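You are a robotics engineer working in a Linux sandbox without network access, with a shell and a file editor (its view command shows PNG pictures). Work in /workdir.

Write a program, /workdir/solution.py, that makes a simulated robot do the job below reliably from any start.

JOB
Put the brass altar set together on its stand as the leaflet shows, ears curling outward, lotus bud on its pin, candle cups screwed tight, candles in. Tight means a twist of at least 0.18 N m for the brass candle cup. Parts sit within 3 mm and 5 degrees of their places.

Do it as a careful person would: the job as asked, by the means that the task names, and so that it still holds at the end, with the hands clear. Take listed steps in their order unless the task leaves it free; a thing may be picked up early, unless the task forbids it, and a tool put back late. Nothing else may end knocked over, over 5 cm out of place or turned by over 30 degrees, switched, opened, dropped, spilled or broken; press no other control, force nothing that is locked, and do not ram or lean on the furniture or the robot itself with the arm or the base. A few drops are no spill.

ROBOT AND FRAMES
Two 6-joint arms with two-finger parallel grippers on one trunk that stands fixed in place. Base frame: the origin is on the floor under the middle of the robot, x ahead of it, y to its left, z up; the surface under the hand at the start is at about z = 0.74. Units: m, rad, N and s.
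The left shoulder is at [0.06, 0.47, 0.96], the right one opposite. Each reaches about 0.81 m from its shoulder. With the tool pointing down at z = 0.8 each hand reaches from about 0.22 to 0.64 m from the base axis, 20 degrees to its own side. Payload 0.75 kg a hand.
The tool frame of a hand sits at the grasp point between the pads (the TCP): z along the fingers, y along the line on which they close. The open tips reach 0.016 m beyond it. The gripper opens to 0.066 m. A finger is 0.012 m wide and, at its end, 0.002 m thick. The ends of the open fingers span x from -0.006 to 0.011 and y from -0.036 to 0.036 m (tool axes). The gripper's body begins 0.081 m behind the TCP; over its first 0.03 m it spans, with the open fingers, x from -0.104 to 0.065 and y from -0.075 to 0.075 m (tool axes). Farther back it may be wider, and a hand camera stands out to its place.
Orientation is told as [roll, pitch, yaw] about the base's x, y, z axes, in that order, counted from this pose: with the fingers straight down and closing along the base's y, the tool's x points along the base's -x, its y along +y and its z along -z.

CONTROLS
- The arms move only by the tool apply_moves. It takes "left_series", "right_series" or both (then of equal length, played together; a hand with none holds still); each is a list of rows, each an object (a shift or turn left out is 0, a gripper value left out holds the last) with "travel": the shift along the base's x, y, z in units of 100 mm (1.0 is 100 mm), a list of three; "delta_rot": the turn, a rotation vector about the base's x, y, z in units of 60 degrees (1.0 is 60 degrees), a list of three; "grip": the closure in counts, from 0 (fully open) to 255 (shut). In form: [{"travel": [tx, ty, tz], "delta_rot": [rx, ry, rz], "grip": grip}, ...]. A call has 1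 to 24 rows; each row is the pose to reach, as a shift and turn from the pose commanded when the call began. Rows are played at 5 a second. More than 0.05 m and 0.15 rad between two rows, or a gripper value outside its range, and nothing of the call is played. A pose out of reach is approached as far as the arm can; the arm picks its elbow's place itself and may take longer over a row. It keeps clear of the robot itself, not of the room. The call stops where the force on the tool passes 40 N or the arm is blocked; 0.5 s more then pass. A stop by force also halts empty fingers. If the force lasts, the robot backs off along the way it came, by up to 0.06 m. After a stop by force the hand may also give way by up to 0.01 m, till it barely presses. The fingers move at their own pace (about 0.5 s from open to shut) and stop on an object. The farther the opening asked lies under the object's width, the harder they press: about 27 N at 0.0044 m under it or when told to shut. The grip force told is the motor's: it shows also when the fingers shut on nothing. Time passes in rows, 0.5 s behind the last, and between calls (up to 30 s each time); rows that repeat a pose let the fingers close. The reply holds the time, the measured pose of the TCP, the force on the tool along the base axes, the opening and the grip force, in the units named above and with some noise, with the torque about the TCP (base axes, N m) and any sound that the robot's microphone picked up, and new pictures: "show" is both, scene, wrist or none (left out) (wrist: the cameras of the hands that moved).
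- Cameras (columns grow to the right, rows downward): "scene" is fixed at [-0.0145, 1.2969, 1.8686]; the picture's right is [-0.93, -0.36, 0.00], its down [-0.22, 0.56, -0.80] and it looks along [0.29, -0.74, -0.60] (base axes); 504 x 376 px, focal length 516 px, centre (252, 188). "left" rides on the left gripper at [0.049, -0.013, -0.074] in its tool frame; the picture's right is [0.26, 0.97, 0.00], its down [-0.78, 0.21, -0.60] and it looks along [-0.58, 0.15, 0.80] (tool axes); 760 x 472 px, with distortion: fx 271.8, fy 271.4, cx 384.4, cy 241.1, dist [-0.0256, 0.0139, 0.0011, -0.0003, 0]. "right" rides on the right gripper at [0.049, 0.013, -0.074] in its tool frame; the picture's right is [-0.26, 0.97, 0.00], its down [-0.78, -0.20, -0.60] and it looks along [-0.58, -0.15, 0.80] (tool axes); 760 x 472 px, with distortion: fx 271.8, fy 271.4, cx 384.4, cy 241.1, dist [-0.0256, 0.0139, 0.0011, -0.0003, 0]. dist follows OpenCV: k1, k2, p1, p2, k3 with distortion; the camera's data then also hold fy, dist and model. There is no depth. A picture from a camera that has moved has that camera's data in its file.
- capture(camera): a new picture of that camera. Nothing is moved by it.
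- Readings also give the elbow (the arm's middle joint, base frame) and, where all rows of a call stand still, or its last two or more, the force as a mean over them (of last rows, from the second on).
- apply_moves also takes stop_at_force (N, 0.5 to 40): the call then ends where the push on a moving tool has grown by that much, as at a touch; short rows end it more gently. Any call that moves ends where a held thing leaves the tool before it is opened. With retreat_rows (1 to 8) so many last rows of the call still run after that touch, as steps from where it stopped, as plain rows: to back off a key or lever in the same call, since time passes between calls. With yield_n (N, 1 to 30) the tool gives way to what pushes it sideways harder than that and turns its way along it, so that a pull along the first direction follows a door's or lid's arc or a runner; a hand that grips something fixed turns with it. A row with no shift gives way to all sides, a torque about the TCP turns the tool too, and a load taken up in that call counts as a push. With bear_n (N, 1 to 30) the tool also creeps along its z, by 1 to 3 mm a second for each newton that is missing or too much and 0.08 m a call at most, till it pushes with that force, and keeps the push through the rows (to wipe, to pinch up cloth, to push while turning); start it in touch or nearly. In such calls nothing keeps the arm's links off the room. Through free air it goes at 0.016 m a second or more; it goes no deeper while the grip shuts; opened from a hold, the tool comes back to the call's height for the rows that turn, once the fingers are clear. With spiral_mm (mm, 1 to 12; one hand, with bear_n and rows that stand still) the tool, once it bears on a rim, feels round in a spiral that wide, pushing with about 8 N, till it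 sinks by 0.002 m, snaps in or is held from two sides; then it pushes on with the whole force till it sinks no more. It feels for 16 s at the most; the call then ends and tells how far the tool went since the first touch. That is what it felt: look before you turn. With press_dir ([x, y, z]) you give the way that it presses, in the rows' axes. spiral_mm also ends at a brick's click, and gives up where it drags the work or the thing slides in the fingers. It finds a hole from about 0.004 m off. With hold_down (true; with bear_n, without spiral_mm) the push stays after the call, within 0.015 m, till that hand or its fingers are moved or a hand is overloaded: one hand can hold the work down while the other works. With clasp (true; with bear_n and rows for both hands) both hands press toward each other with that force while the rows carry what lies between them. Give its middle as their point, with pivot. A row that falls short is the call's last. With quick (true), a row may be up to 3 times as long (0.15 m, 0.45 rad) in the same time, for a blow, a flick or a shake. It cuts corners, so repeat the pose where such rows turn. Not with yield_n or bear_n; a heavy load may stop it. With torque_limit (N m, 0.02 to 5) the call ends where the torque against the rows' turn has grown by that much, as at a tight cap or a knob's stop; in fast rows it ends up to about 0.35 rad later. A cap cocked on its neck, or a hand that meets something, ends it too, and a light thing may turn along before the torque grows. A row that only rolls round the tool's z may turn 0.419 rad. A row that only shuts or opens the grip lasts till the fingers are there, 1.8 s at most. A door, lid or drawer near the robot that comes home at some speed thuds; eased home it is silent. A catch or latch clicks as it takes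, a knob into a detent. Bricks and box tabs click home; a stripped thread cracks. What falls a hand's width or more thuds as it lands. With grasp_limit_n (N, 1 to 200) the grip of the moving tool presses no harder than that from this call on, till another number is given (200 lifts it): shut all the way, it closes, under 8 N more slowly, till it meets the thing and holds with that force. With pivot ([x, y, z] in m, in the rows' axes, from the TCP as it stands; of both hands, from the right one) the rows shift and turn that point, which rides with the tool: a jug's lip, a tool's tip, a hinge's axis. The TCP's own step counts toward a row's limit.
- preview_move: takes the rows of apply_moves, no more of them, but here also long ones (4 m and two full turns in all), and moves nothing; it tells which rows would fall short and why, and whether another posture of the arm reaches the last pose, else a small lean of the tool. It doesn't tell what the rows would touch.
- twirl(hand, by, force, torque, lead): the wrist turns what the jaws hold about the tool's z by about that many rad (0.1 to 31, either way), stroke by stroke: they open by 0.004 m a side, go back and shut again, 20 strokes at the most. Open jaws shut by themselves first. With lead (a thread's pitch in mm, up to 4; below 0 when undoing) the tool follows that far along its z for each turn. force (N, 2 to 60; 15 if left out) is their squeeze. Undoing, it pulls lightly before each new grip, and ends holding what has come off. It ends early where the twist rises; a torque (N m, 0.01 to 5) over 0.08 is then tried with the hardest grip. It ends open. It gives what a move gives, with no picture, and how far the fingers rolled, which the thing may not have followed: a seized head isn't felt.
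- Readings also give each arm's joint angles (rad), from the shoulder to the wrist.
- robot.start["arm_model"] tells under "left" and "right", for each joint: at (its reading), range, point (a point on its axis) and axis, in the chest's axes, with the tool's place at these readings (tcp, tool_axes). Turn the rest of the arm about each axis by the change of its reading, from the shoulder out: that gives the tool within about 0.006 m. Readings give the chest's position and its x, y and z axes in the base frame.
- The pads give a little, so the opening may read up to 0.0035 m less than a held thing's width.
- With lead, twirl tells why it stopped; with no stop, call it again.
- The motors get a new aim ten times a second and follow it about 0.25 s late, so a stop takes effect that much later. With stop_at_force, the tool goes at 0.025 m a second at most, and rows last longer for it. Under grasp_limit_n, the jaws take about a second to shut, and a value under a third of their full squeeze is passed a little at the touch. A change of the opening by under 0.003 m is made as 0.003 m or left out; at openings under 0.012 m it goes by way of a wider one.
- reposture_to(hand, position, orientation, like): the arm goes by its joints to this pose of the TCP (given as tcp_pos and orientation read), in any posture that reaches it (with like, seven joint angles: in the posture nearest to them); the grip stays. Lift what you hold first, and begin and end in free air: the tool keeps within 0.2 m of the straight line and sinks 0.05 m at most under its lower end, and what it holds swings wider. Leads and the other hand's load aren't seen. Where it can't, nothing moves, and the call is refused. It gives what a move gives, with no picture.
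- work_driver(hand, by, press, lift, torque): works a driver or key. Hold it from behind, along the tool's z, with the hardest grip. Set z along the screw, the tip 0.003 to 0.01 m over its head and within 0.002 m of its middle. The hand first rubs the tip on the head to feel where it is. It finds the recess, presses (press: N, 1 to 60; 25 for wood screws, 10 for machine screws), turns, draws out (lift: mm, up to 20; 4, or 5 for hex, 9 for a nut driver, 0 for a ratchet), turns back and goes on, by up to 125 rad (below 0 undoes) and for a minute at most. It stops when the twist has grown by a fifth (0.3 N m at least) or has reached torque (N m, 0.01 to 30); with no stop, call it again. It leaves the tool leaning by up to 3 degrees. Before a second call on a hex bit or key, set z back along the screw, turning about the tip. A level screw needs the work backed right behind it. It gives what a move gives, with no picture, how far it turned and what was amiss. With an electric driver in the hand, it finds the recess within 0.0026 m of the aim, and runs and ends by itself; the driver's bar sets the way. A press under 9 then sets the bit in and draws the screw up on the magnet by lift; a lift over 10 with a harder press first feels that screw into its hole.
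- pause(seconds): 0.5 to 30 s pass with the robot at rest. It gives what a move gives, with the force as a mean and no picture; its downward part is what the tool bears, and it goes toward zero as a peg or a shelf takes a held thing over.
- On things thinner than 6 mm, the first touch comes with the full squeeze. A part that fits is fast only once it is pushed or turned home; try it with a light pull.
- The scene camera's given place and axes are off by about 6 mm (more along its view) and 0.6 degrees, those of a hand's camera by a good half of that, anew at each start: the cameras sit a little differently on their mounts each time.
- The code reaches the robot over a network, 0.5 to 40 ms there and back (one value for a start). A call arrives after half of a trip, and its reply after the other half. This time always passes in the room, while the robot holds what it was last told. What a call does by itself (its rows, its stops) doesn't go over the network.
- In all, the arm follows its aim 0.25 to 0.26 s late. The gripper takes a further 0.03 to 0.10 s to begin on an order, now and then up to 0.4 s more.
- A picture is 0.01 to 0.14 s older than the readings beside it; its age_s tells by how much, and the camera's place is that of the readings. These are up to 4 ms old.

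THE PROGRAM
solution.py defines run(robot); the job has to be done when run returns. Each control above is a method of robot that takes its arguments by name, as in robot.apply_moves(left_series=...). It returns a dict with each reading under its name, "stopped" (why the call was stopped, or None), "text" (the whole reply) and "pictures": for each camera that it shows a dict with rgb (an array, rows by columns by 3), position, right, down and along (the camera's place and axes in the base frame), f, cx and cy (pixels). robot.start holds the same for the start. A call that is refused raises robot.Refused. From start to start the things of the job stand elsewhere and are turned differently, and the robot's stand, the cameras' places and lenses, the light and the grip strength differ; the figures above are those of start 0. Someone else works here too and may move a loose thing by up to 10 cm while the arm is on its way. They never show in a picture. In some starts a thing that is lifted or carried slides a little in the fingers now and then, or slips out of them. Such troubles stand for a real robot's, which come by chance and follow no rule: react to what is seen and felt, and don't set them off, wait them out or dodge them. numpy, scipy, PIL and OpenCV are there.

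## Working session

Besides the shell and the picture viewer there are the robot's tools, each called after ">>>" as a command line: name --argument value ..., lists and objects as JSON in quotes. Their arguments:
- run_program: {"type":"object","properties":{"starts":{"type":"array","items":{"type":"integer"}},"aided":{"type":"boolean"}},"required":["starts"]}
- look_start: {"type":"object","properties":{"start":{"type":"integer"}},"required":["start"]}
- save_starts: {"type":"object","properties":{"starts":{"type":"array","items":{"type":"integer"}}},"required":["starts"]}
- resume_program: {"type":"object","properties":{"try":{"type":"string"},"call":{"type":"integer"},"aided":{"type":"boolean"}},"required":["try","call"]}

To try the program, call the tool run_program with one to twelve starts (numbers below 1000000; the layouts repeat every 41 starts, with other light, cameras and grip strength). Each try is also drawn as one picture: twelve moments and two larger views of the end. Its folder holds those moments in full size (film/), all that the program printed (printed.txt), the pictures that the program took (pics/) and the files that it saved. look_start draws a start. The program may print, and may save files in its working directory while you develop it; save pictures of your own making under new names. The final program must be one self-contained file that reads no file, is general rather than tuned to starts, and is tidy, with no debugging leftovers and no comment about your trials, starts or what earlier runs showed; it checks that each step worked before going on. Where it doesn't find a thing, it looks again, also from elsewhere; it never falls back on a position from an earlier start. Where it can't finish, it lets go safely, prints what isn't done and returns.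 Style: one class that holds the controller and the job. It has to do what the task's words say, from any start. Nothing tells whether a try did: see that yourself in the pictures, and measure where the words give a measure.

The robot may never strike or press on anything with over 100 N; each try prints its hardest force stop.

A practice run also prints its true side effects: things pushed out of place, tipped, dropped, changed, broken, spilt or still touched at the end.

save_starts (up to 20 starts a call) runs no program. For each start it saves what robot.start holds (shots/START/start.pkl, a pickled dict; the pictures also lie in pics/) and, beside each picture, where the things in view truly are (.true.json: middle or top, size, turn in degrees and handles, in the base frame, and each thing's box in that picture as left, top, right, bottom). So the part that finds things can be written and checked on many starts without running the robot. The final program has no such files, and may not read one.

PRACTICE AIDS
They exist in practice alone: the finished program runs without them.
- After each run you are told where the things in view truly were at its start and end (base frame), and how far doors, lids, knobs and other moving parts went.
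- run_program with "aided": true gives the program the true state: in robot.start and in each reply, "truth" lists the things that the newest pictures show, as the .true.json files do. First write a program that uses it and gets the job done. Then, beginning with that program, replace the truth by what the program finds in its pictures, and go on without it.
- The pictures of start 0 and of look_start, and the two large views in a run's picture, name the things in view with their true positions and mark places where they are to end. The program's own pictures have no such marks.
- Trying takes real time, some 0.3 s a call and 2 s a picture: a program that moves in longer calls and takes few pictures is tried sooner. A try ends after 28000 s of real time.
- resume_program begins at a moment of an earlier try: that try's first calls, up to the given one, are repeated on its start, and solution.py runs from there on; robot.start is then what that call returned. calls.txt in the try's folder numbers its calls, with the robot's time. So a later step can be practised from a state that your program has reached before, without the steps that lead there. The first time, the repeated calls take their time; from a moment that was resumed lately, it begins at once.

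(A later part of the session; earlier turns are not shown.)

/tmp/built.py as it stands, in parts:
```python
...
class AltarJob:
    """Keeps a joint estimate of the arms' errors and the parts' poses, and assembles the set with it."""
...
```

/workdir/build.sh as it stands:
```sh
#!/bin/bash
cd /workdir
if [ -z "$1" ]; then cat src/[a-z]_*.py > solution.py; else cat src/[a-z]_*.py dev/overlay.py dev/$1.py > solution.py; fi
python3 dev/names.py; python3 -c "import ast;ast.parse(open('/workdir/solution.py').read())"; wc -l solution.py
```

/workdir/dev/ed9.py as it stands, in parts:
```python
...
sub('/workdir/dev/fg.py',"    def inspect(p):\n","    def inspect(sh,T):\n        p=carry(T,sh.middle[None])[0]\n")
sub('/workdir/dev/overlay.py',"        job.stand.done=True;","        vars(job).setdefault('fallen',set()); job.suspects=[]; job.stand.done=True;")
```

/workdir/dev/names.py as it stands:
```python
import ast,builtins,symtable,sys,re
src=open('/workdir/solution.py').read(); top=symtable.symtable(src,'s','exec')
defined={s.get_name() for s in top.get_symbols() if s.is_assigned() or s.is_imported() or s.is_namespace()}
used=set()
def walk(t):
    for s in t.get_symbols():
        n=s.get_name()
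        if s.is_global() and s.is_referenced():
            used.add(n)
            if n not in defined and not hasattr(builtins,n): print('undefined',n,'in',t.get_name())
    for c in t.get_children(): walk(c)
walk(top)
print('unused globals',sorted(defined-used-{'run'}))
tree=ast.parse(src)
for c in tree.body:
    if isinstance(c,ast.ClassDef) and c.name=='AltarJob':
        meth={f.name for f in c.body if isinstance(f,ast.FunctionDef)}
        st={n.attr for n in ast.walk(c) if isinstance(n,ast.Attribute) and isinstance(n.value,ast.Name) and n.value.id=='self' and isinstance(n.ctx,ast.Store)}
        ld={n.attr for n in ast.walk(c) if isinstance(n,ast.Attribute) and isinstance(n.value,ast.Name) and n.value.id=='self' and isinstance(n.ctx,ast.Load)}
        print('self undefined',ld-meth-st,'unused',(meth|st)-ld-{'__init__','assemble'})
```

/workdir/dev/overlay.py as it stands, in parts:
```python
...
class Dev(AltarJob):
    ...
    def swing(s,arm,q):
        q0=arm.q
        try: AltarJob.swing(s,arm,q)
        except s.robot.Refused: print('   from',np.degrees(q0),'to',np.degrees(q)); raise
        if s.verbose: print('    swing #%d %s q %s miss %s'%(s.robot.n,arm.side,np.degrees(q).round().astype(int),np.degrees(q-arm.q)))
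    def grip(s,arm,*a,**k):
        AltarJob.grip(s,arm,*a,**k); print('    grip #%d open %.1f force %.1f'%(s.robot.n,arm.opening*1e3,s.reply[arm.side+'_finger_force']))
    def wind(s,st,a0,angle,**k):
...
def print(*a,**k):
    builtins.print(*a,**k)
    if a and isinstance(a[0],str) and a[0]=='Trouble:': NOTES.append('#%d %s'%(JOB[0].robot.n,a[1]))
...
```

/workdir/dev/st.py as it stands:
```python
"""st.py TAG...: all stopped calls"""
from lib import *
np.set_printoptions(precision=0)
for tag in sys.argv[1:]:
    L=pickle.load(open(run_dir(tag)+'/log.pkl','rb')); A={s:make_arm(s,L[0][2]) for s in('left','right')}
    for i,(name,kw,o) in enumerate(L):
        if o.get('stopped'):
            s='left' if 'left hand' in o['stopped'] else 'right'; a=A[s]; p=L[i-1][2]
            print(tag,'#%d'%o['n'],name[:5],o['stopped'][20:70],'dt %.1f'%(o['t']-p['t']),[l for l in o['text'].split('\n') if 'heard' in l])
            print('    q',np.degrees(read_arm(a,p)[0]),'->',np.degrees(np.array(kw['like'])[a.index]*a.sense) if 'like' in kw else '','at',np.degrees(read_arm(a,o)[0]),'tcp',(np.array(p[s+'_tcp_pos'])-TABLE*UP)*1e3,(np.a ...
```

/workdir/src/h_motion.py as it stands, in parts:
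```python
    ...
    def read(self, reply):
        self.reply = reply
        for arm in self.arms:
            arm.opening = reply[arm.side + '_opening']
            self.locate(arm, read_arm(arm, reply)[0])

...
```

```bash
cd /workdir/dev && python - <<'EOF'
from sub import sub
import os
p='/workdir/dev/overlay.py'; s=open(p).read()
s=s.replace("try: AltarJob.swing(s,arm,q)","try: r=AltarJob.swing(s,arm,q)").replace("np.degrees(q-arm.q)))\n","np.degrees(q-arm.q)))\n        return r\n")
s=s.replace("AltarJob.grip(s,arm,*a,**k); print('    grip #%d open %.1f force %.1f'%(s.robot.n,arm.opening*1e3,s.reply[arm.side+'_finger_force']))","r=AltarJob.grip(s,arm,*a,**k); print('    grip #%d open %.1f force %.1f'%(s.robot.n,arm.opening*1e3,s.reply[arm.side+'_finger_force'])); return r")
open(p,'w').write(s)
EOF
cd .. && rm -rf runs/039_*; cat src/h_motion.py src/i_work.py
```

```text
    # ------------------------------------------------------------ moving an arm

    def read(self, reply):
        self.reply = reply
        for arm in self.arms:
            arm.opening = reply[arm.side + '_opening']
            self.locate(arm, read_arm(arm, reply)[0])

    def halted(self, arm):
        """Tells whether the last call was stopped, and takes the aim back if so."""
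        if self.reply['stopped']:
            arm.aim = arm.q + joint_lags(arm, arm.q)[0]
            if arm.held and 'left the tool' in self.reply['stopped']:
                raise RuntimeError(f'the {arm.held.kind} has slipped')
        return bool(self.reply['stopped'])

    def play(self, arm, aims, grip=None, **options):
        """Sends joint aims as rows; tells whether they all ran."""
        aims = np.reshape(aims, (-1, 6))
        stride = gap(forward(arm, aims), forward(arm, np.vstack([arm.aim, aims[:-1]])))
        counts = np.maximum(norm(stride[:, :3], axis=1) / 0.04, norm(stride[:, 3:], axis=1) / 0.12).astype(int) + 1
        aims = np.vstack([np.linspace(a, b, n + 1)[1:] for a, b, n in zip([arm.aim, *aims], aims, counts)])
        for part in np.array_split(aims, (len(aims) + 23) // 24):
            rows = [dict(travel=(step[:3] * 10).tolist(), delta_rot=(step[3:] / (60 * DEG)).tolist(),
                         **({} if grip is None else dict(grip=int(grip))))
                    for step in gap(forward(arm, part), forward(arm, arm.aim))]
            self.read(self.robot.apply_moves(**{arm.side + '_series': rows}, **options))
            arm.aim = part[-1]
            if self.halted(arm) or 'out of reach' in self.reply['text']:
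                return False
        return True

    def lead(self, arm, path):
        """Aims that lie ahead of a joint path by each joint's friction and sag, and the joints' last senses."""
        sense = np.clip(np.diff(np.vstack([arm.q, path]), axis=0) * len(path) / (0.08 * DEG), -1, 1)
        sag, friction = joint_lags(arm, path)
        return np.clip(path + sag + sense * friction, *arm.limits), sense[-1]

    def learn_lags(self, arm, miss, sense, moved):
        """Kalman update of each joint's sag and friction beyond the model, from how far it fell short of its goal."""
        arm.lag_spread += LAG_DOUBT[:, None] ** 2 * np.diag([1, 0.3]) * (0.02 + min(moved, 1))
        rows = np.c_[np.ones(6), sense]
        gain = (arm.lag_spread * rows[:, None]).sum(2)
        total = (gain * rows).sum(1) + joint_lags(arm, arm.q)[1] ** 2 * (0.1 + 2 * (1 - abs(sense)))
        change = gain * (np.clip(miss, -DEG, DEG) / total)[:, None]
        arm.lags = np.clip(arm.lags + change, -3 * LAG_DOUBT, 3 * LAG_DOUBT)
        arm.lag_spread -= gain[:, :, None] * gain[:, None] / total[:, None, None]

    def load(self, arm, thing):
        """Notes what the hand holds; what was learnt of the lags under another load no longer holds."""
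        arm.held, arm.weight = thing, WEIGHTS[thing.kind] if thing else 0.0
        arm.lags, arm.lag_spread = np.zeros((6, 2)), LAG_DOUBT[:, None] ** 2 * np.eye(2)

    def swing(self, arm, q):
        """Goes to joint readings by the joints, in short swings or in rows if refused; tells whether it got there."""
        moved, ((aim,), sense) = norm(q - arm.q), self.lead(arm, q[None])
        pose, like = forward(arm, aim), np.zeros(7)
        like[arm.index] = aim * arm.sense
        try:
            self.read(self.robot.reposture_to(
                hand=arm.side, position=pose[:3, 3].tolist(), like=like.tolist(),
                orientation=Rotation.from_matrix(pose[:3, :3] @ pointing(0, 0).T).as_euler('xyz').tolist()))
        except self.robot.Refused:
            if moved > 12 * DEG:
                return all(self.swing(arm, via) for via in np.linspace(arm.q, q, 4)[1:])
            self.play(arm, np.linspace(arm.aim, aim, 7)[1:])
            aim = inverse(arm, pose, arm.q)
        arm.aim = aim
        if self.halted(arm):
            return False
        self.learn_lags(arm, q - arm.q, sense, moved)
        return True

    def follow(self, arm, poses, free=True):
        """Leads the tool through true poses; where it is free of contact, the joints' lags are learnt."""
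        path = sparing_joints(arm, poses)
        moved, (aims, sense) = norm(path[-1] - arm.q), self.lead(arm, path)
        ran = self.play(arm, aims)
        if ran and free:
            self.learn_lags(arm, path[-1] - arm.q, sense, moved)
        return ran

    def glide(self, arm, goal, free=True):
        way = gap(goal, arm.local)
        count = int(max(norm(way[:3]) / 0.01, norm(way[3:]) / 0.08)) + 1
        return self.follow(arm, nudged(arm.local, np.linspace(0, way, count + 1)[1:]), free)

    def settle(self, arm, goal, within):
        for _ in range(3):
            self.glide(arm, goal)
            if norm(gap(goal, arm.local)[:3]) < within:
                break

    def travel(self, arm, goal):
        """Goes to joint readings round everything, in swings short enough to stay near the straight line."""
        for q in self.route(arm, goal):
            ends = np.array([arm.q, q])
            spare = max(-overload(arm, ends, arm.weight).max(), 0)
            count = max(abs(q - arm.q).max() / (50 * DEG), norm(gap(*forward(arm, ends))[:3]) / 0.2,
                        (arm.q[1] - q[1]) / ((5 + 4 * spare) * DEG))
            for start, end in itertools.pairwise(np.linspace(*ends, int(count) + 2)):
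                if not self.swing(arm, end):
                    self.swing(arm, start)
                    raise RuntimeError(f'the {arm.side} arm has met something')

    def park(self, arms):
        for arm in arms:
            if abs(arm.q - PARK).max() > 5 * DEG:
                self.travel(arm, PARK)

    def make_way(self, arm):
        self.park([other for other in self.arms if other is not arm])

    def grip(self, arm, opening, squeeze=FULL_SQUEEZE):
        self.play(arm, [arm.aim] * 2, grip=255 * (1 - opening / OPEN), grasp_limit_n=squeeze)

    # ------------------------------------------------------------ looking

    def snap(self, arm):
        self.play(arm, arm.aim, show='wrist')
        return self.take_view(arm)

    def glance(self, arm, without=None):
        """A new picture, by which the estimate has been corrected."""
        view = self.snap(arm)
        for thing in self.things:
            if thing is not without and norm(place_of(thing)[:3, 3] - view.pose[:3, 3]) < 0.4:
                self.observe(view, thing)
        return view

    def look(self, arm, target, slack=None):
        """Tells whether a new picture shows the target where it is thought to be."""
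        return self.observe(self.glance(arm, target), target, 0.27, slack).taken

    def inspect(self, shape, pose):
        """Close pictures of a thing from several sides."""
        point = carry(pose, shape.middle[None])[0]
        arm, views = min(self.arms, key=lambda arm: norm(arm.shoulder - point)), []
        axes = pointing(*lattice((30, 15), (180, 15)).T * DEG)
        tools = frame(point - (0.05 + shape.radius) * axes[..., 2], axes)
        eyes = (tools @ arm.camera.local)[:, :3, 3]
        costs = self.path_costs(arm, np.stack([tools] * 3, 1), OPEN, self.obstacles())
        self.make_way(arm)
        while len(views) < 4 and costs.min() < UNFIT:
            self.travel(arm, joints_for(arm, tools[costs.argmin()]))
            views.append(self.glance(arm))
            costs += 12 * np.exp(-(norm(eyes - eyes[costs.argmin()], axis=1) / 0.1) ** 2)
        return views

    def tour(self, arm):
        """Pictures of the table from all round; each survey takes them from other places."""
        side, views = np.sign(arm.shoulder[1]), []
        shift = 0.025 * np.array([np.sin(2 * self.surveys), np.sin(4 * self.surveys), min(self.surveys, 1)])
        self.make_way(arm)
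        for x, y, z, tilt, heading, roll in TOUR:
            axes = pointing(tilt * DEG, -side * heading * DEG, -side * roll * DEG)
            self.travel(arm, inverse(arm, frame(shift + (x, side * y, z), axes)))
            if arm.opening < OPEN - 3 * MM:
                self.grip(arm, OPEN)
            views.append(self.snap(arm))
        return views

    def survey(self):
        """Finds whatever is not where it was thought to be; the first time, also the cameras' places and the table."""
        views = [self.snap(arm) for arm in self.arms]
        views += [view for arm in self.arms for view in self.tour(arm)]
        first, self.surveys = not self.surveys, self.surveys + 1
        afresh = first or self.setbacks == PATIENCE - 1
        self.forget(*(thing for thing in self.things if thing.kind == 'holder' or (afresh and not thing.done)))
        for arm in self.arms if first else []:
            self.calibrate_camera(arm, [view for view in views if view.arm is arm])
        self.find_stand(views)
        if not afresh:
            self.refine(views)
        self.find_parts(views, () if afresh else self.fallen if self.setbacks < 2 else ORDER)
        self.find_seated(views)
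        if first:
            self.map_table(views)
        if self.unfound(ORDER):
            self.find_strays(views)
        self.suspects = []
        self.read(self.reply)

    # ------------------------------------------------------------ taking and leaving parts

    def approach(self, arm, thing, path, opening):
        """Brings the open fingers round a thing, along a path that is corrected by looking; tells the last pose."""
        self.make_way(arm)
        self.travel(arm, joints_for(arm, path[0], joints_for(arm, path[2])))
        self.grip(arm, opening)
        path = inv(place_of(thing)) @ path
        for waypoint in path[:2]:
            self.glide(arm, place_of(thing) @ waypoint)
            if not thing.done:
                self.loosen(thing, doubt(1.5, 0, 0, 1.5))
            if not self.look(arm, thing):
                raise RuntimeError(f'the {thing.kind} is not where it was')
        self.glide(arm, place_of(thing) @ shifted(path[2], 0.3 * gap(path[1], path[2])[:3]))
        self.settle(arm, place_of(thing) @ path[2], 1.6 * MM)
        return path[2]

    def pick(self, move):
        arm, thing, socket = move.arm, move.thing, move.thing.parent
        grasp = self.approach(arm, thing, move.path, open_for(self.grasps[thing.kind].widths[move.grasp]))
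        self.grip(arm, 0, WAX_SQUEEZE if thing.kind == 'candle' else FULL_SQUEEZE)
        if arm.opening < 3 * MM:
            raise RuntimeError(f'the fingers missed the {thing.kind}')
        hold = inv(arm.local) @ place_of(thing)
        hold[1, 3] -= (hold @ grasp)[1, 3]
        self.restate(thing, arm.local @ hold, IN_HAND, arm)
        self.load(arm, thing)
        start = arm.local
        if socket:
            self.draw_out(arm)
        for share in (1,) if socket else (0.5, 1):
            self.glide(arm, shifted(start, share * (LIFT if socket else BERTH) * UP), free=share == 1)
        self.check_hold(arm)
        if socket and socket.kind == 'holder' and self.look(arm, socket, doubt(4, 12, 8, 4)):
            if place_of(socket)[2, 3] > TABLE + 7 * MM:
                self.glide(arm, start, free=False)
                self.let_go(arm, socket, BACK_OFF * UP)
                raise RuntimeError(f'the holder hangs on the {thing.kind}')

    def push(self, move):
        """Slides a part along with the fingertips."""
        arm, path = move.arm, move.path
        self.approach(arm, move.thing, path, PUSH_OPENING)
        start, ahead, away = arm.local, gap(path[5], path[2])[:3], gap(path[0], path[2])[:3]
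        for shift in ahead, 0.7 * ahead, 0.7 * ahead + away:
            self.glide(arm, shifted(start, shift), free=False)

    def draw_out(self, arm):
        """Draws the held part out of its hole, upright and rocking, so that a light holder does not hang on it."""
        pose, count = place_of(arm.held), np.arange(22)
        rocks = 2.5 * DEG * np.sin(0.9 * count)[:, None] * euler('Z', 0.25 * count)[:, :, 0]
        steps = np.c_[np.outer(np.maximum(count - 2, 0), MM * UP), np.cross(pose[:3, 2], UP) + rocks]
        self.follow(arm, nudged(pose, steps) @ inv(arm.held.local), free=False)

    def check_hold(self, arm):
        self.loosen(arm.held, CREEP)
        if arm.opening < 3 * MM or not self.look(arm, arm.held, SLIDE):
            raise RuntimeError(f'the {arm.held.kind} has slipped')

    def lower(self, arm, goal, depth):
        """Lowers the held part toward the tool's goal until it meets something; tells the height left."""
        lag = 3.5 * MM + give(arm) * (3.5 + arm.weight / 2)
        height = left = arm.local[2, 3] - goal[2, 3]
        while True:
            sliding = height > 14 * MM and left < min(depth - 10 * MM, height + 4 * MM)
            height -= 8 * MM if sliding else 3 * MM
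            self.glide(arm, shifted(goal, height * UP), free=False)
            left = arm.local[2, 3] - goal[2, 3]
            if left - height > lag + 3 * MM * sliding or height < -lag - 2 * MM:
                return left

    def rub(self, arm, goal):
        """Rubs the held part on what it has met, in a widening spiral; tells the shift at which it sank, if it did."""
        top = arm.local[2, 3]
        pressed = shifted(goal, (top - goal[2, 3] - 3.5 * MM - 1.5 * give(arm)) * UP)
        for arc in SPIRAL:
            self.follow(arm, shifted(pressed, arc), free=False)
            if arm.local[2, 3] < top - 2 * MM:
                return (arm.local - goal)[:3, 3] * (1 - UP)

    def release_path(self, arm, seat):
        """The cost and the tool's path for leaving the held part at a seat, where the fingertips may just touch down."""
        thing, spare = arm.held, 3 * MM * UP
        hold = Record(poses=inv(thing.local)[None], widths=np.array([arm.opening]), turns=self.grasps[thing.kind].turns)
        (cost,), (path,) = self.handlings(arm, thing, shifted(place_of(seat), spare), seat.depth + HOVER, hold)
        return cost, shifted(path, -spare)

    def insert(self, arm, seat, rest):
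        """Brings the held part down into its seat, feeling for the mouth if need be; tells whether it went in."""
        def seated():
            return place_of(seat) @ rest @ inv(arm.held.local)

        self.glide(arm, shifted(seated(), (seat.depth + 10 * MM) * UP))
        self.check_hold(arm)
        goal, home = seated(), np.clip(seat.depth / 2, 3.5 * MM, 7 * MM)
        self.settle(arm, shifted(goal, (seat.depth + 3 * MM) * UP), 1.2 * MM)
        left = self.lower(arm, goal, seat.depth)
        for _ in range(3):
            shift = self.rub(arm, goal) if seat.parent and left > home else None
            if shift is None:
                break
            left = self.lower(arm, shifted(goal, shift), seat.depth)
        self.look(arm, arm.held, SLIDE)
        miss = gap(place_of(arm.held), place_of(seat))
        threaded = arm.held.kind in THREADED and miss[2] < min(seat.depth - 8 * MM, 0.04) and norm(miss[:2]) < 4 * MM
        if miss[2] < home or threaded:
            return True
        self.glide(arm, shifted(goal, (seat.depth + HOVER) * UP), free=False)
        self.check_hold(arm)
        return False

    def put(self, arm, seat):
        """Leaves the held part at a seat; the way there is planned anew whenever the part has turned in the fingers."""
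        thing = arm.held
        for yaw in np.array([0, 0, 4, -4, 0]) * DEG:
            (cost, path), hold = self.release_path(arm, seat), thing.local
            if cost >= UNFIT:
                raise RuntimeError(f'the {thing.kind} sits badly in the fingers')
            rest = inv(place_of(seat)) @ path[2] @ hold @ upright(0, 0, 0, yaw)
            self.travel(arm, joints_for(arm, path[5], joints_for(arm, path[2])))
            self.check_hold(arm)
            if thing.local[:3, 2] @ hold[:3, 2] > np.cos(6 * DEG) and self.insert(arm, seat, rest):
                break
        else:
            raise RuntimeError(f'the {thing.kind} does not go in')
        self.let_go(arm, seat.parent, gap(path[0], path[2])[:3])
        if seat.final and thing.kind in THREADED:
            thing.local = seat.local

    def confirm(self, thing):
        """Counts a part as in place if it sits close to a seat; any other is taken up again."""
        pose, near = place_of(thing), 9 * MM if thing.kind in THREADED else 4.5 * MM
        for seat in self.seats(thing.kind):
            if norm(gap(pose, place_of(seat))[:3]) < near and (thing.kind in THREADED or pose[2, 2] > np.cos(7 * DEG)):
                thing.done, thing.seat = True, seat
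                if thing.kind in STACK:
                    self.restate(thing, place_of(seat), doubt(0.2, 3 if thing.kind == 'cup' else 0.3, 0.3), seat.parent)

    def let_go(self, arm, parent, away):
        thing = arm.held
        self.load(arm, None)
        self.glide(arm, arm.local, free=False)
        self.restate(thing, place_of(thing), doubt(1.5, 2, 3, 3), parent)
        self.grip(arm, open_for(arm.opening))
        start = arm.local
        for share in (0.45, 1):
            self.glide(arm, shifted(start, share * away))

    def set_aside(self, arm):
        """Sets whatever the hand still holds down on a free spot of the table."""
        thing = arm.held
        if arm.opening < 3 * MM:
            self.lose(thing)
            return self.load(arm, None)
        anyhow = frame(axes=pointing(25 * DEG, np.arange(-60, 61, 30) * DEG)) @ thing.local
        anyhow = shifted(anyhow, (TABLE - min(carry(anyhow[0], thing.shape.corners)[:, 2].min(), -0.02)) * UP)
        ways = []
        for spot, rest in itertools.product(self.free_spots(thing)[:24], [*ways_down(thing), *anyhow]):
            cost, path = self.release_path(arm, Record(parent=None, local=shifted(rest, spot), depth=0.015))
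            cost += abs(joints_for(arm, path[2], arm.q) - arm.q).max() + 8 * norm(rest[:3, 2] - UP)
            ways.append(Record(cost=cost, path=path))
        path = min(ways, key=cost_of).path
        self.travel(arm, joints_for(arm, path[5], joints_for(arm, path[2])))
        self.lower(arm, path[2], 0.05)
        self.let_go(arm, None, gap(path[0], path[2])[:3])
        if tumbled(thing):
            self.lose(thing)

    # ------------------------------------------------------------ screwing

    def wind(self, stroke, start, end):
        """Turns the tool about the cup's axis from one angle of the stroke to another; tells the twist then felt."""
        arm, angles = stroke.arm, np.linspace(start, end, int(abs(end - start) / 0.11) + 2)[1:]
        self.follow(arm, upright(*place_of(stroke.cup)[:3, 3], angles) @ stroke.hold, free=end > start)
        return self.reply[arm.side + '_torque'] @ arm.local[:3, 2] / arm.local[2, 2]

    def screw(self, cup):
        """Runs a cup down its thread stroke by stroke, in small steps once the twist rises, until it is tight."""
        stroke, opening = self.best_stroke(cup), open_for(self.grasps['cup'].widths[0])
        arm, angle, turned, strained, twists = stroke.arm, 0.0, 0.0, 0.0, [0.04]
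        self.approach(arm, cup, stroke.path, opening)
        while turned < 7 * 2 * np.pi and cup.twist < 1.5 * TIGHT and (cup.twist < 1.15 * TIGHT or strained < 60 * DEG):
            if turned == 0 or angle < 3 * DEG - stroke.half:
                self.grip(arm, opening)
                self.wind(stroke, angle, stroke.half)
                self.grip(arm, 0)
                angle = stroke.half
            idle = min(np.median(twists), 0.07)
            rising = max(twists[-3:]) - idle > 0.07
            step = min((7 if rising else 28) * DEG, angle + stroke.half)
            twists.append(self.wind(stroke, angle, angle - step))
            angle, turned, strained = angle - step, turned + step, (strained + step) * rising
            cup.twist = max(twists[-8:]) - idle if turned > 2 * np.pi else 0.0
        self.grip(arm, opening)
        self.wind(stroke, angle, 0)
        self.glide(arm, stroke.path[0])
        self.loosen(self.stand, doubt(3, 0, 0, 1.2))
        self.restate(cup, place_of(cup.seat), doubt(0.2, 1.5, 0.3), self.stand)
        self.look(arm, cup)
```

```bash
cd /workdir && ./build.sh e13
```

```text
unused globals []
self undefined set() unused set()
2024 solution.py
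```

>>> run_program --starts '[124,133]' --aided true

```text
start 124: the program ran to its end; ended at 1544 s after 1270 calls; force stops 0; side effects: none; picture: runs/040_start124/film.png
truly, at the start (base frame, m): brass bell piece middle [0.553, 0.244, 0.755], turned -31.0 degrees; brass vase piece middle [0.395, -0.309, 0.763], turned -50.0 degrees; brass drip pan middle [0.462, 0.276, 0.747], turned 14.0 degrees; brass neck piece middle [0.588, -0.033, 0.752], turned -19.0 degrees; red altar candle middle [0.245, -0.249, 0.775], turned -84.0 degrees; brass censer ear middle [0.283, -0.175, 0.748], turned -76.0 degrees; brass bell piece middle [0.575, -0.406, 0.755], turned 80.0 degrees; brass vase piece middle [0.4, 0.201, 0.763], turned -72.0 degrees; brass drip pan middle [0.492, -0.437, 0.747], turned 70.0 degrees; brass neck piece middle [0.35, -0.133, 0.752], turned 5.0 degrees; red altar candle middle [0.249, -0.293, 0.775], turned -84.0 degrees; brass censer ear middle [0.262, -0.412, 0.774], turned -84.0 degrees; brass censer pot middle [0.295, 0.257, 0.777], turned -76.0 degrees; brass censer lid middle [0.342, -0.045, 0.765], turned 0.0 degrees; brass lotus bud middle [0.592, -0.153, 0.758], turned 1.0 degrees; brass candle cup middle [0.316, 0.063, 0.757], turned -166.0 degrees
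truly, at the end (base frame, m): brass bell piece middle [0.482, 0.094, 0.791], turned -99.0 degrees; brass vase piece middle [0.478, -0.175, 0.828], turned -98.0 degrees; brass drip pan middle [0.481, 0.094, 0.858], turned -9.0 degrees; brass neck piece middle [0.478, -0.175, 0.878], turned -41.0 degrees; red altar candle middle [0.477, -0.175, 0.937], turned -174.0 degrees; brass censer ear middle [0.479, 0.02, 0.846], turned 89.0 degrees; brass bell piece middle [0.478, -0.176, 0.791], turned -165.0 degrees; brass drip pan middle [0.478, -0.175, 0.858], turned 144.0 degrees; brass neck piece middle [0.481, 0.094, 0.878], turned 25.0 degrees; red altar candle middle [0.481, 0.094, 0.937], turned 177.0 degrees; brass censer ear middle [0.478, -0.103, 0.846], turned -91.0 degrees; brass censer pot middle [0.479, -0.041, 0.807], turned 89.0 degrees; brass censer lid middle [0.479, -0.04, 0.862], turned -90.0 degrees; brass lotus bud middle [0.479, -0.04, 0.895], turned -46.0 degrees; brass candle cup middle [0.481, 0.094, 0.907], turned -133.0 degrees; brass candle cup middle [0.477, -0.176, 0.907], turned 83.0 degrees
-0.4  0.   0.2  0. ] F [ 5.2  6.9 -0.2] lags -0.09/0.04 0.13/0.07
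  look #1263 candle sup 0.68 n73 sur 0.3 step [-0.4 -0.1  0.2 -0.3  0.2  0. ] | stand 0.00 0.0 | at [478.7  91.  166.9] lean 1.1 true [481.  94.] z[166. 229.] tilt 0 yaw 177.0 
CK #1263 t=1540 rss 604 
    swing #1264 right q [ 39  20  78  10  37 -13] miss [ 0.6 -0.   0.1  0.4 -0.1 -0.7]
    swing #1265 right q [26  8 85  6 50 -9] miss [-0.   0.  -0.1 -0.3  0.1  0.5]
    swing #1266 right q [13 -3 93  3 62 -4] miss [-0.2 -0.   0.1 -0.  -0.1  0.1]
    swing #1267 right q [  0 -15 100   0  75   0] miss [-0.2  0.1 -0.2  0.1  0.2 -0.1]
The altar set stands complete.









































































































































































































































































































































































































































































































































































































































































































































































































































































































































































































































































































































































































































































































































































































































































































































































































































































































































































































































































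VERDICT 17 seen, worst 2.0 mm 3 deg, twists ['0.28', '0.26'] OK

start 133: the program ran to its end; ended at 1620 s after 1081 calls; force stops 3, the hardest at 41 N; side effects: none; picture: runs/040_start133/film.png
truly, at the start (base frame, m): brass bell piece middle [0.341, 0.001, 0.755], turned 173.0 degrees; brass vase piece middle [0.556, -0.3, 0.763], turned -123.0 degrees; brass drip pan middle [0.576, 0.275, 0.747], turned -13.0 degrees; brass neck piece middle [0.574, 0.353, 0.752], turned -62.0 degrees; red altar candle middle [0.409, -0.268, 0.775], turned -90.0 degrees; brass censer ear middle [0.313, -0.269, 0.748], turned 95.0 degrees; brass bell piece middle [0.717, -0.401, 0.755], turned 63.0 degrees; brass vase piece middle [0.363, 0.214, 0.763], turned -42.0 degrees; brass drip pan middle [0.551, -0.499, 0.747], turned -177.0 degrees; brass neck piece middle [0.404, -0.11, 0.752], turned 147.0 degrees; red altar candle middle [0.409, -0.312, 0.775], turned -90.0 degrees; brass censer ear middle [0.408, -0.431, 0.774], turned -90.0 degrees; brass censer pot middle [0.464, 0.166, 0.777], turned 86.0 degrees; brass censer lid middle [0.44, -0.039, 0.765], turned 165.0 degrees; brass lotus bud middle [0.684, -0.173, 0.758], turned 76.0 degrees; brass candle cup middle [0.586, 0.428, 0.757], turned 66.0 degrees
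truly, at the end (base frame, m): brass bell piece middle [0.581, 0.095, 0.791], turned -153.0 degrees; brass vase piece middle [0.58, -0.175, 0.828], turned -122.0 degrees; brass drip pan middle [0.581, 0.095, 0.858], turned 0.0 degrees; brass neck piece middle [0.581, 0.095, 0.878], turned -120.0 degrees; red altar candle middle [0.409, -0.268, 0.775], turned -90.0 degrees; brass censer ear middle [0.313, -0.269, 0.748], turned 95.0 degrees; brass bell piece middle [0.58, -0.175, 0.791], turned 49.0 degrees; brass vase piece middle [0.581, 0.095, 0.828], turned -57.0 degrees; brass drip pan middle [0.58, -0.175, 0.858], turned -115.0 degrees; brass neck piece middle [0.58, -0.175, 0.878], turned 88.0 degrees; red altar candle middle [0.409, -0.312, 0.775], turned -90.0 degrees; brass censer ear middle [0.408, -0.431, 0.774], turned -90.0 degrees; brass censer pot middle [0.425, -0.154, 0.777], turned 37.0 degrees; brass censer lid middle [0.44, -0.039, 0.765], turned 165.0 degrees; brass lotus bud middle [0.349, 0.033, 0.758], turned 17.0 degrees; brass candle cup middle [0.58, 0.095, 0.907], turned -20.0 degrees
, ear not in its place, lid not in its place, bud not in its place, candle not in its place.





















































































































































































































































































































































































































































































































































































































































































































































































































































































































































































































































































































































































































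


















































































































































































































































































































































































































































































































































































































































#60 the bud has slipped; #499 the neck is not where it was; #1031 the right arm has met something; #1035 the right arm has met something; #1037 the right arm has met something; #1039 the right arm has met something; #1042 the right arm has met something; #1045 the right arm has met something; #1047 the right arm has met something; #1051 the right arm has met something; #1054 the right arm has met something; #1058 the right arm has met something
VERDICT 17 seen, worst 1.0 mm 0 deg, twists ['0.33', '0.30'] BAD(7) candle off 253.6 tilt 0 yaw 0; ear off 330.3 tilt 90 yaw 5; candle off 272.8 tilt 0 yaw 0
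```

```bash
cd /workdir/dev; cat ctx.sh; W=190 ./ctx.sh 040_start133 1031 28 50; python st.py 040_start133 | cut -c1-260 | head -30
```

```text
#!/bin/bash
# ctx.sh TAG CALL before after
f=/workdir/runs/$1/printed.txt; n=$(grep -n -m1 "#$2 " $f | cut -d: -f1); sed -n "$((n-${3:-10})),$((n+${4:-2}))p" $f | sed -e 's/ lags .*//' -e 's/  */ /g' -e 's/\[ /[/g' -e 's/ \]/]/g' | cut -c1-${W:-200}
 glide #1006 z 69.1 err [-0.1 -0. -0. 0. 0. -0.] F [-0.6 0.2 3.6]
 grip #1007 open 65.9 force 0.0
 glide #1008 z 93.4 err [0.5 0.1 -0.7 -0.1 0. 0.1] F [2.9 -2.7 -2.6]
 glide #1009 z 123.2 err [0.5 0.3 -0. 0.1 0.1 -0.2] F [0.4 -0.7 -2.3]
 look #1010 pot sup 0.63 n527 sur 0.9 step [-0.8 1.2 0.3 0.6 0.9 -0.2] | stand | at [382. 158.5 0.9] lean 0.6 true [378. 160.] z[0. 74.] tilt 0 yaw 143.0 
CK #1010 t=1325 rss 603 
PICK pot right at [382. 158.5] cost 17.4 tilt 40 head 54 -> seat [584.1 -42.4]
 swing #1011 left q [-23 2 103 1 61 -4] miss [0. 0. -0.1 -0.1 0.1 -0.]
 swing #1012 left q [0 -15 100 0 75 0] miss [0.3 -0. 0.1 -0.3 -0.1 0.2]
 swing #1013 right q [15 1 91 -2 64 4] miss [0.1 -0.3 0.3 -0.3 0.2 0.]
 swing #1014 right q [30 16 83 -3 52 8] miss [-0.4 -0.1 0.1 0.3 -0.2 -0.]
 swing #1015 right q [45 32 74 -5 41 12] miss [-0.3 0. -0.1 0.2 0.2 -0.3]
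 swing #1016 right q [60 47 65 -7 29 16] miss [-0.4 -0. -0. -0.5 0. 0.5]
 grip #1017 open 36.7 force 0.1
 glide #1018 z 112.4 err [2.4 -4. -2.8 -0.3 0.3 -0.4] F [3.7 6.4 -2.3]
 look #1019 pot sup 0.59 n635 sur 1.1 step [0.4 -0.1 -0.8 -0.1 -0.3 0.1] | stand 0.71 0.9 | at [382.2 158.4 0.5] lean 0.5 true [378. 160.] z[0. 74.] tilt 0 yaw 143.0 
 glide #1020 z 89.0 err [1.8 -2.1 -0.2 -0.4 0. -0.2] F [-4.3 -6.1 1.7]
 look #1021 pot sup 0.52 n710 sur 0.2 step [-0. -0.2 0. -0. -0. 0.] | stand 0.71 1.0 | at [382.1 158.2 0.5] lean 0.5 true [378. 160.] z[0. 74.] tilt 0 yaw 143.0 
 glide #1022 z 75.8 err [-0.1 -1.3 -0.7 -0.1 -0.2 0.2] F [-2.9 -6.7 1.9]
 glide #1023 z 70.2 err [-0.1 0.9 0.5 0.2 0. -0.1] F [-4.6 -8.4 1.2]
 grip #1024 open 20.8 force 25.2
 glide #1025 z 86.3 err [-1.3 -1.5 -6. -2.5 0.8 0.7] F [0.6 0.9 -8.5]
 glide #1026 z 101.8 err [-0.6 -1.4 -4.3 -4.2 1.6 0.8] F [-6.2 -9.3 -4.]
 look #1027 pot sup 0.50 n615 sur 0.7 step [0.7 0.3 0. 0.2 -0.6 -0.6] | stand 0.71 0.5 | at [379.3 151.6 25.4] lean 3.9 true [376. 156.] z[22. 102.] tilt 4 yaw 144.0 
 swing #1028 right q [60 58 39 -4 48 10] miss [-0. -2.1 0.1 0.2 0. -0.5]
 swing #1029 right q [57 56 46 -10 46 21] miss [-0.9 -3.9 0.6 -0.5 0.8 -0.3]
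 !! #1030 stopped (right hand): the arm was blocked; the commanded pose is now the measured one []
 swing #1030 right q [55 52 53 -17 44 32] miss [-3.4 -7.8 7.3 -6.9 -1.8 9.8]
 swing #1031 right q [57 56 46 -10 46 21] miss [-0.7 -3.5 0.2 -0.2 0.1 -0.6]
Trouble: the right arm has met something
 swing #1032 right q [58 60 36 -10 46 22] miss [0.2 0. -0.8 0.3 0.2 1.]
 swing #1033 right q [60 59 36 -25 71 58] miss [0.1 -0.6 -0.4 0.4 0.2 1.2]
 !! #1034 stopped (right hand): the arm was blocked; the commanded pose is now the measured one []
 swing #1034 right q [61 55 46 -29 68 64] miss [0.4 -4.7 0.3 0.5 -0.6 -1.2]
 swing #1035 right q [60 59 36 -26 71 57] miss [0.4 -0. 0.7 -0.5 -0.8 0.4]
Trouble: the right arm has met something
 !! #1036 stopped (right hand): the force on the tool passed its limit at 40 N (the readings are from after the stop); the commanded pose is now the measured one []
 swing #1036 right q [61 55 38 -29 76 64] miss [-0. -4.7 -0.7 0.1 0.2 0.8]
 swing #1037 right q [60 59 35 -25 72 56] miss [0.1 -0.1 0.6 -0.2 -0.6 0.2]
Trouble: the right arm has met something
 !! #1038 stopped (right hand): the arm was blocked; the commanded pose is now the measured one []
 swing #1038 right q [61 55 38 -29 76 64] miss [-0. -4.8 -0.1 -0. -0.1 1.2]
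 swing #1039 right q [60 60 35 -25 73 56] miss [-0. -0.3 0. 0.1 0.3 -0.1]
Trouble: the right arm has met something
 swing #1040 right q [75 60 25 -25 72 56] miss [-2.3 0.8 -0.1 0.1 0.6 0.1]
 !! #1041 stopped (right hand): the force on the tool passed its limit at 41 N (the readings are from after the stop); the commanded pose is now the measured one []
 swing #1041 right q [75 55 36 -28 69 62] miss [0.4 -4.6 -0.7 -0.2 0.3 1.2]
 swing #1042 right q [77 59 25 -25 72 56] miss [0.2 0.1 -1. -0.1 0.5 0.1]
Trouble: the right arm has met something
 swing #1043 right q [73 57 36 -31 81 83] miss [0.7 -2.4 -1. 0.7 0.3 0.1]
 !! #1044 stopped (right hand): the arm was blocked; the commanded pose is now the measured one []
 swing #1044 right q [69 55 46 -36 90 109] miss [-2.4 -4.7 2.8 -1.9 2.5 8.1]
 swing #1045 right q [73 57 36 -31 81 83] miss [-0.6 -2.7 -0.4 -0.3 0.1 0.]
Trouble: the right arm has met something
 !! #1046 stopped (right hand): the arm was blocked; the commanded pose is now the measured one []
 swing #1046 right q [74 55 47 -31 80 91] miss [0.7 -4.8 3.6 -0.4 -0.4 3.6]
 swing #1047 right q [73 60 36 -30 80 83] miss [0.3 0. 1.1 -0.3 -0.8 0.4]
Trouble: the right arm has met something
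 swing #1048 right q [58 60 25 -30 81 82] miss [1.8 -0.3 -0.5 0.5 0.4 -0.1]
 swing #1049 right q [66 56 43 -34 95 112] miss [-0.7 -3.3 -0.4 0.5 0.5 -0.]
 !! #1050 stopped (right hand): the arm was blocked; the commanded pose is now the measured one []
 swing #1050 right q [68 55 52 -34 92 115] miss [1.6 -4.9 4.4 0.3 -1.9 0.9]
 swing #1051 right q [67 60 44 -34 95 112] miss [0.5 -0. 0.6 -0.4 -0.7 0.7]
Trouble: the right arm has met something
 swing #1052 right q [68 56 51 -33 94 115] miss [0.4 -2.9 0.6 0.1 -0.3 -1.5]
 !! #1053 stopped (right hand): the force on the tool passed its limit at 40 N (the readings are from after the stop); the commanded pose is now the measured one []
 swing #1053 right q [70 52 59 -32 92 120] miss [1.7 -5.3 4.7 1. -0.7 0.9]
 swing #1054 right q [68 56 51 -33 94 115] miss [-0.1 -1.1 -0.1 -0.4 -0. 0.6]
Trouble: the right arm has met something
 swing #1055 right q [70 52 59 -32 92 119] miss [-0. -2.7 0.3 0.8 0.2 -0.5]
 swing #1056 right q [71 48 68 -32 89 124] miss [0.3 -3.3 0.4 0.1 0.2 -0.3]
 !! #1057 stopped (right hand): the arm was blocked; the commanded pose is now the measured one []
 swing #1057 right q [72 43 76 -31 87 129] miss [0.1 -4.1 1.2 0.1 -0.4 0.2]
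 swing #1058 right q [71 48 68 -32 89 124] miss [-0.3 0. -0.4 -0.4 -0.2 0.8]
Trouble: the right arm has met something
 swing #1059 right q [70 43 77 -32 86 128] miss [0.1 0.8 -0. -0.2 -0.4 1.1]
 swing #1060 right q [69 38 86 -32 83 132] miss [-0.1 0.7 -0. -0.1 -0.1 0.3]
 swing #1061 right q [68 33 95 -32 79 137] miss [0.2 0.8 -0.3 -0.3 0.4 0.6]
 swing #1062 right q [67 28 104 -33 76 141] miss [0. 0.3 0.1 -0.2 -0.1 0.8]
040_start133 #60 repos : the held thing left the tool; the commanded pose dt 0.6 ['heard: thud']
    q [23. 52. 37.  7. 55. -6.] -> [40. 43. 57. -8. 43. 18.] at [23. 52. 37.  7. 55. -6.] tcp [ 686. -178.  203.] [ 685. -178.  203.] F [1. 0. 0.] op 0
040_start133 #1030 repos : the arm was blocked; the commanded pose is now t dt 0.7 []
    q [ 58.  60.  45. -10.  45.  21.] -> [ 54.  48.  53. -17.  44.  32.] at [ 58.  60.  45. -10.  46.  22.] tcp [440.  91.  68.] [440.  90.  68.] F [-4. -7. -2.] op 21
040_start133 #1034 repos : the arm was blocked; the commanded pose is now t dt 1.3 []
    q [ 60.  59.  36. -26.  71.  57.] -> [ 61.  51.  46. -30.  69.  64.] at [ 61.  59.  46. -30.  69.  65.] tcp [448.  39. 117.] [438.  13.  70.] F [-3. -5.  1.] op 22
040_start133 #1036 repos : the force on the tool passed its limit at 40 N ( dt 27.5 []
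    q [ 60.  59.  35. -25.  72.  56.] -> [ 61.  51.  38. -30.  76.  65.] at [ 61.  60.  39. -29.  76.  63.] tcp [451.  37. 120.] [438.  18. 103.] F [-1.  1. -5.] op 21
040_start133 #1038 repos : the arm was blocked; the commanded pose is now t dt 26.0 []
    q [ 60.  60.  35. -25.  73.  56.] -> [ 61.  51.  38. -30.  76.  64.] at [ 61.  60.  38. -28.  76.  62.] tcp [452.  36. 122.] [439.  19. 106.] F [ -5. -10.  -5.] op 21
040_start133 #1041 repos : the force on the tool passed its limit at 41 N ( dt 1.4 []
    q [ 77.  59.  25. -25.  72.  56.] -> [ 75.  51.  37. -29.  68.  63.] at [ 75.  59.  37. -27.  69.  61.] tcp [290. 161. 192.] [311. 126. 116.] F [-0. -3. -2.] op 21
040_start133 #1044 repos : the arm was blocked; the commanded pose is now t dt 1.2 []
    q [ 72.  59.  37. -31.  80.  82.] -> [ 69.  51.  46. -37.  91. 110.] at [ 71.  60.  43. -34.  88. 101.] tcp [343.  70. 118.] [344.  16.  88.] F [-4. -9. -4.] op 21
040_start133 #1046 repos : the arm was blocked; the commanded pose is now t dt 18.9 []
    q [ 73.  60.  36. -30.  80.  83.] -> [ 73.  51.  46. -32.  80.  92.] at [ 73.  60.  43. -30.  80.  88.] tcp [328.  78. 116.] [325.  53.  81.] F [-2. -5. -4.] op 21
040_start133 #1050 repos : the arm was blocked; the commanded pose is now t dt 0.9 []
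    q [ 67.  60.  44. -34.  95. 112.] -> [ 68.  51.  51. -34.  93. 116.] at [ 66.  60.  48. -34.  94. 114.] tcp [369. -29.  95.] [368. -45.  78.] F [-2. -4. -0.] op 21
040_start133 #1053 repos : the force on the tool passed its limit at 40 N ( dt 1.0 []
    q [ 68.  58.  50. -33.  94. 117.] -> [ 71.  47.  58. -32.  92. 119.] at [ 69.  57.  54. -33.  93. 119.] tcp [349. -43.  75.] [342. -47.  75.] F [-3. -7.  3.] op 21
040_start133 #1057 repos : the arm was blocked; the commanded pose is now t dt 1.2 []
    q [ 70.  51.  67. -32.  89. 124.] -> [ 72.  39.  76. -31.  88. 128.] at [ 71.  47.  75. -31.  88. 128.] tcp [313. -75.  71.] [296. -93.  74.] F [-3. -6.  2.] op 21
```

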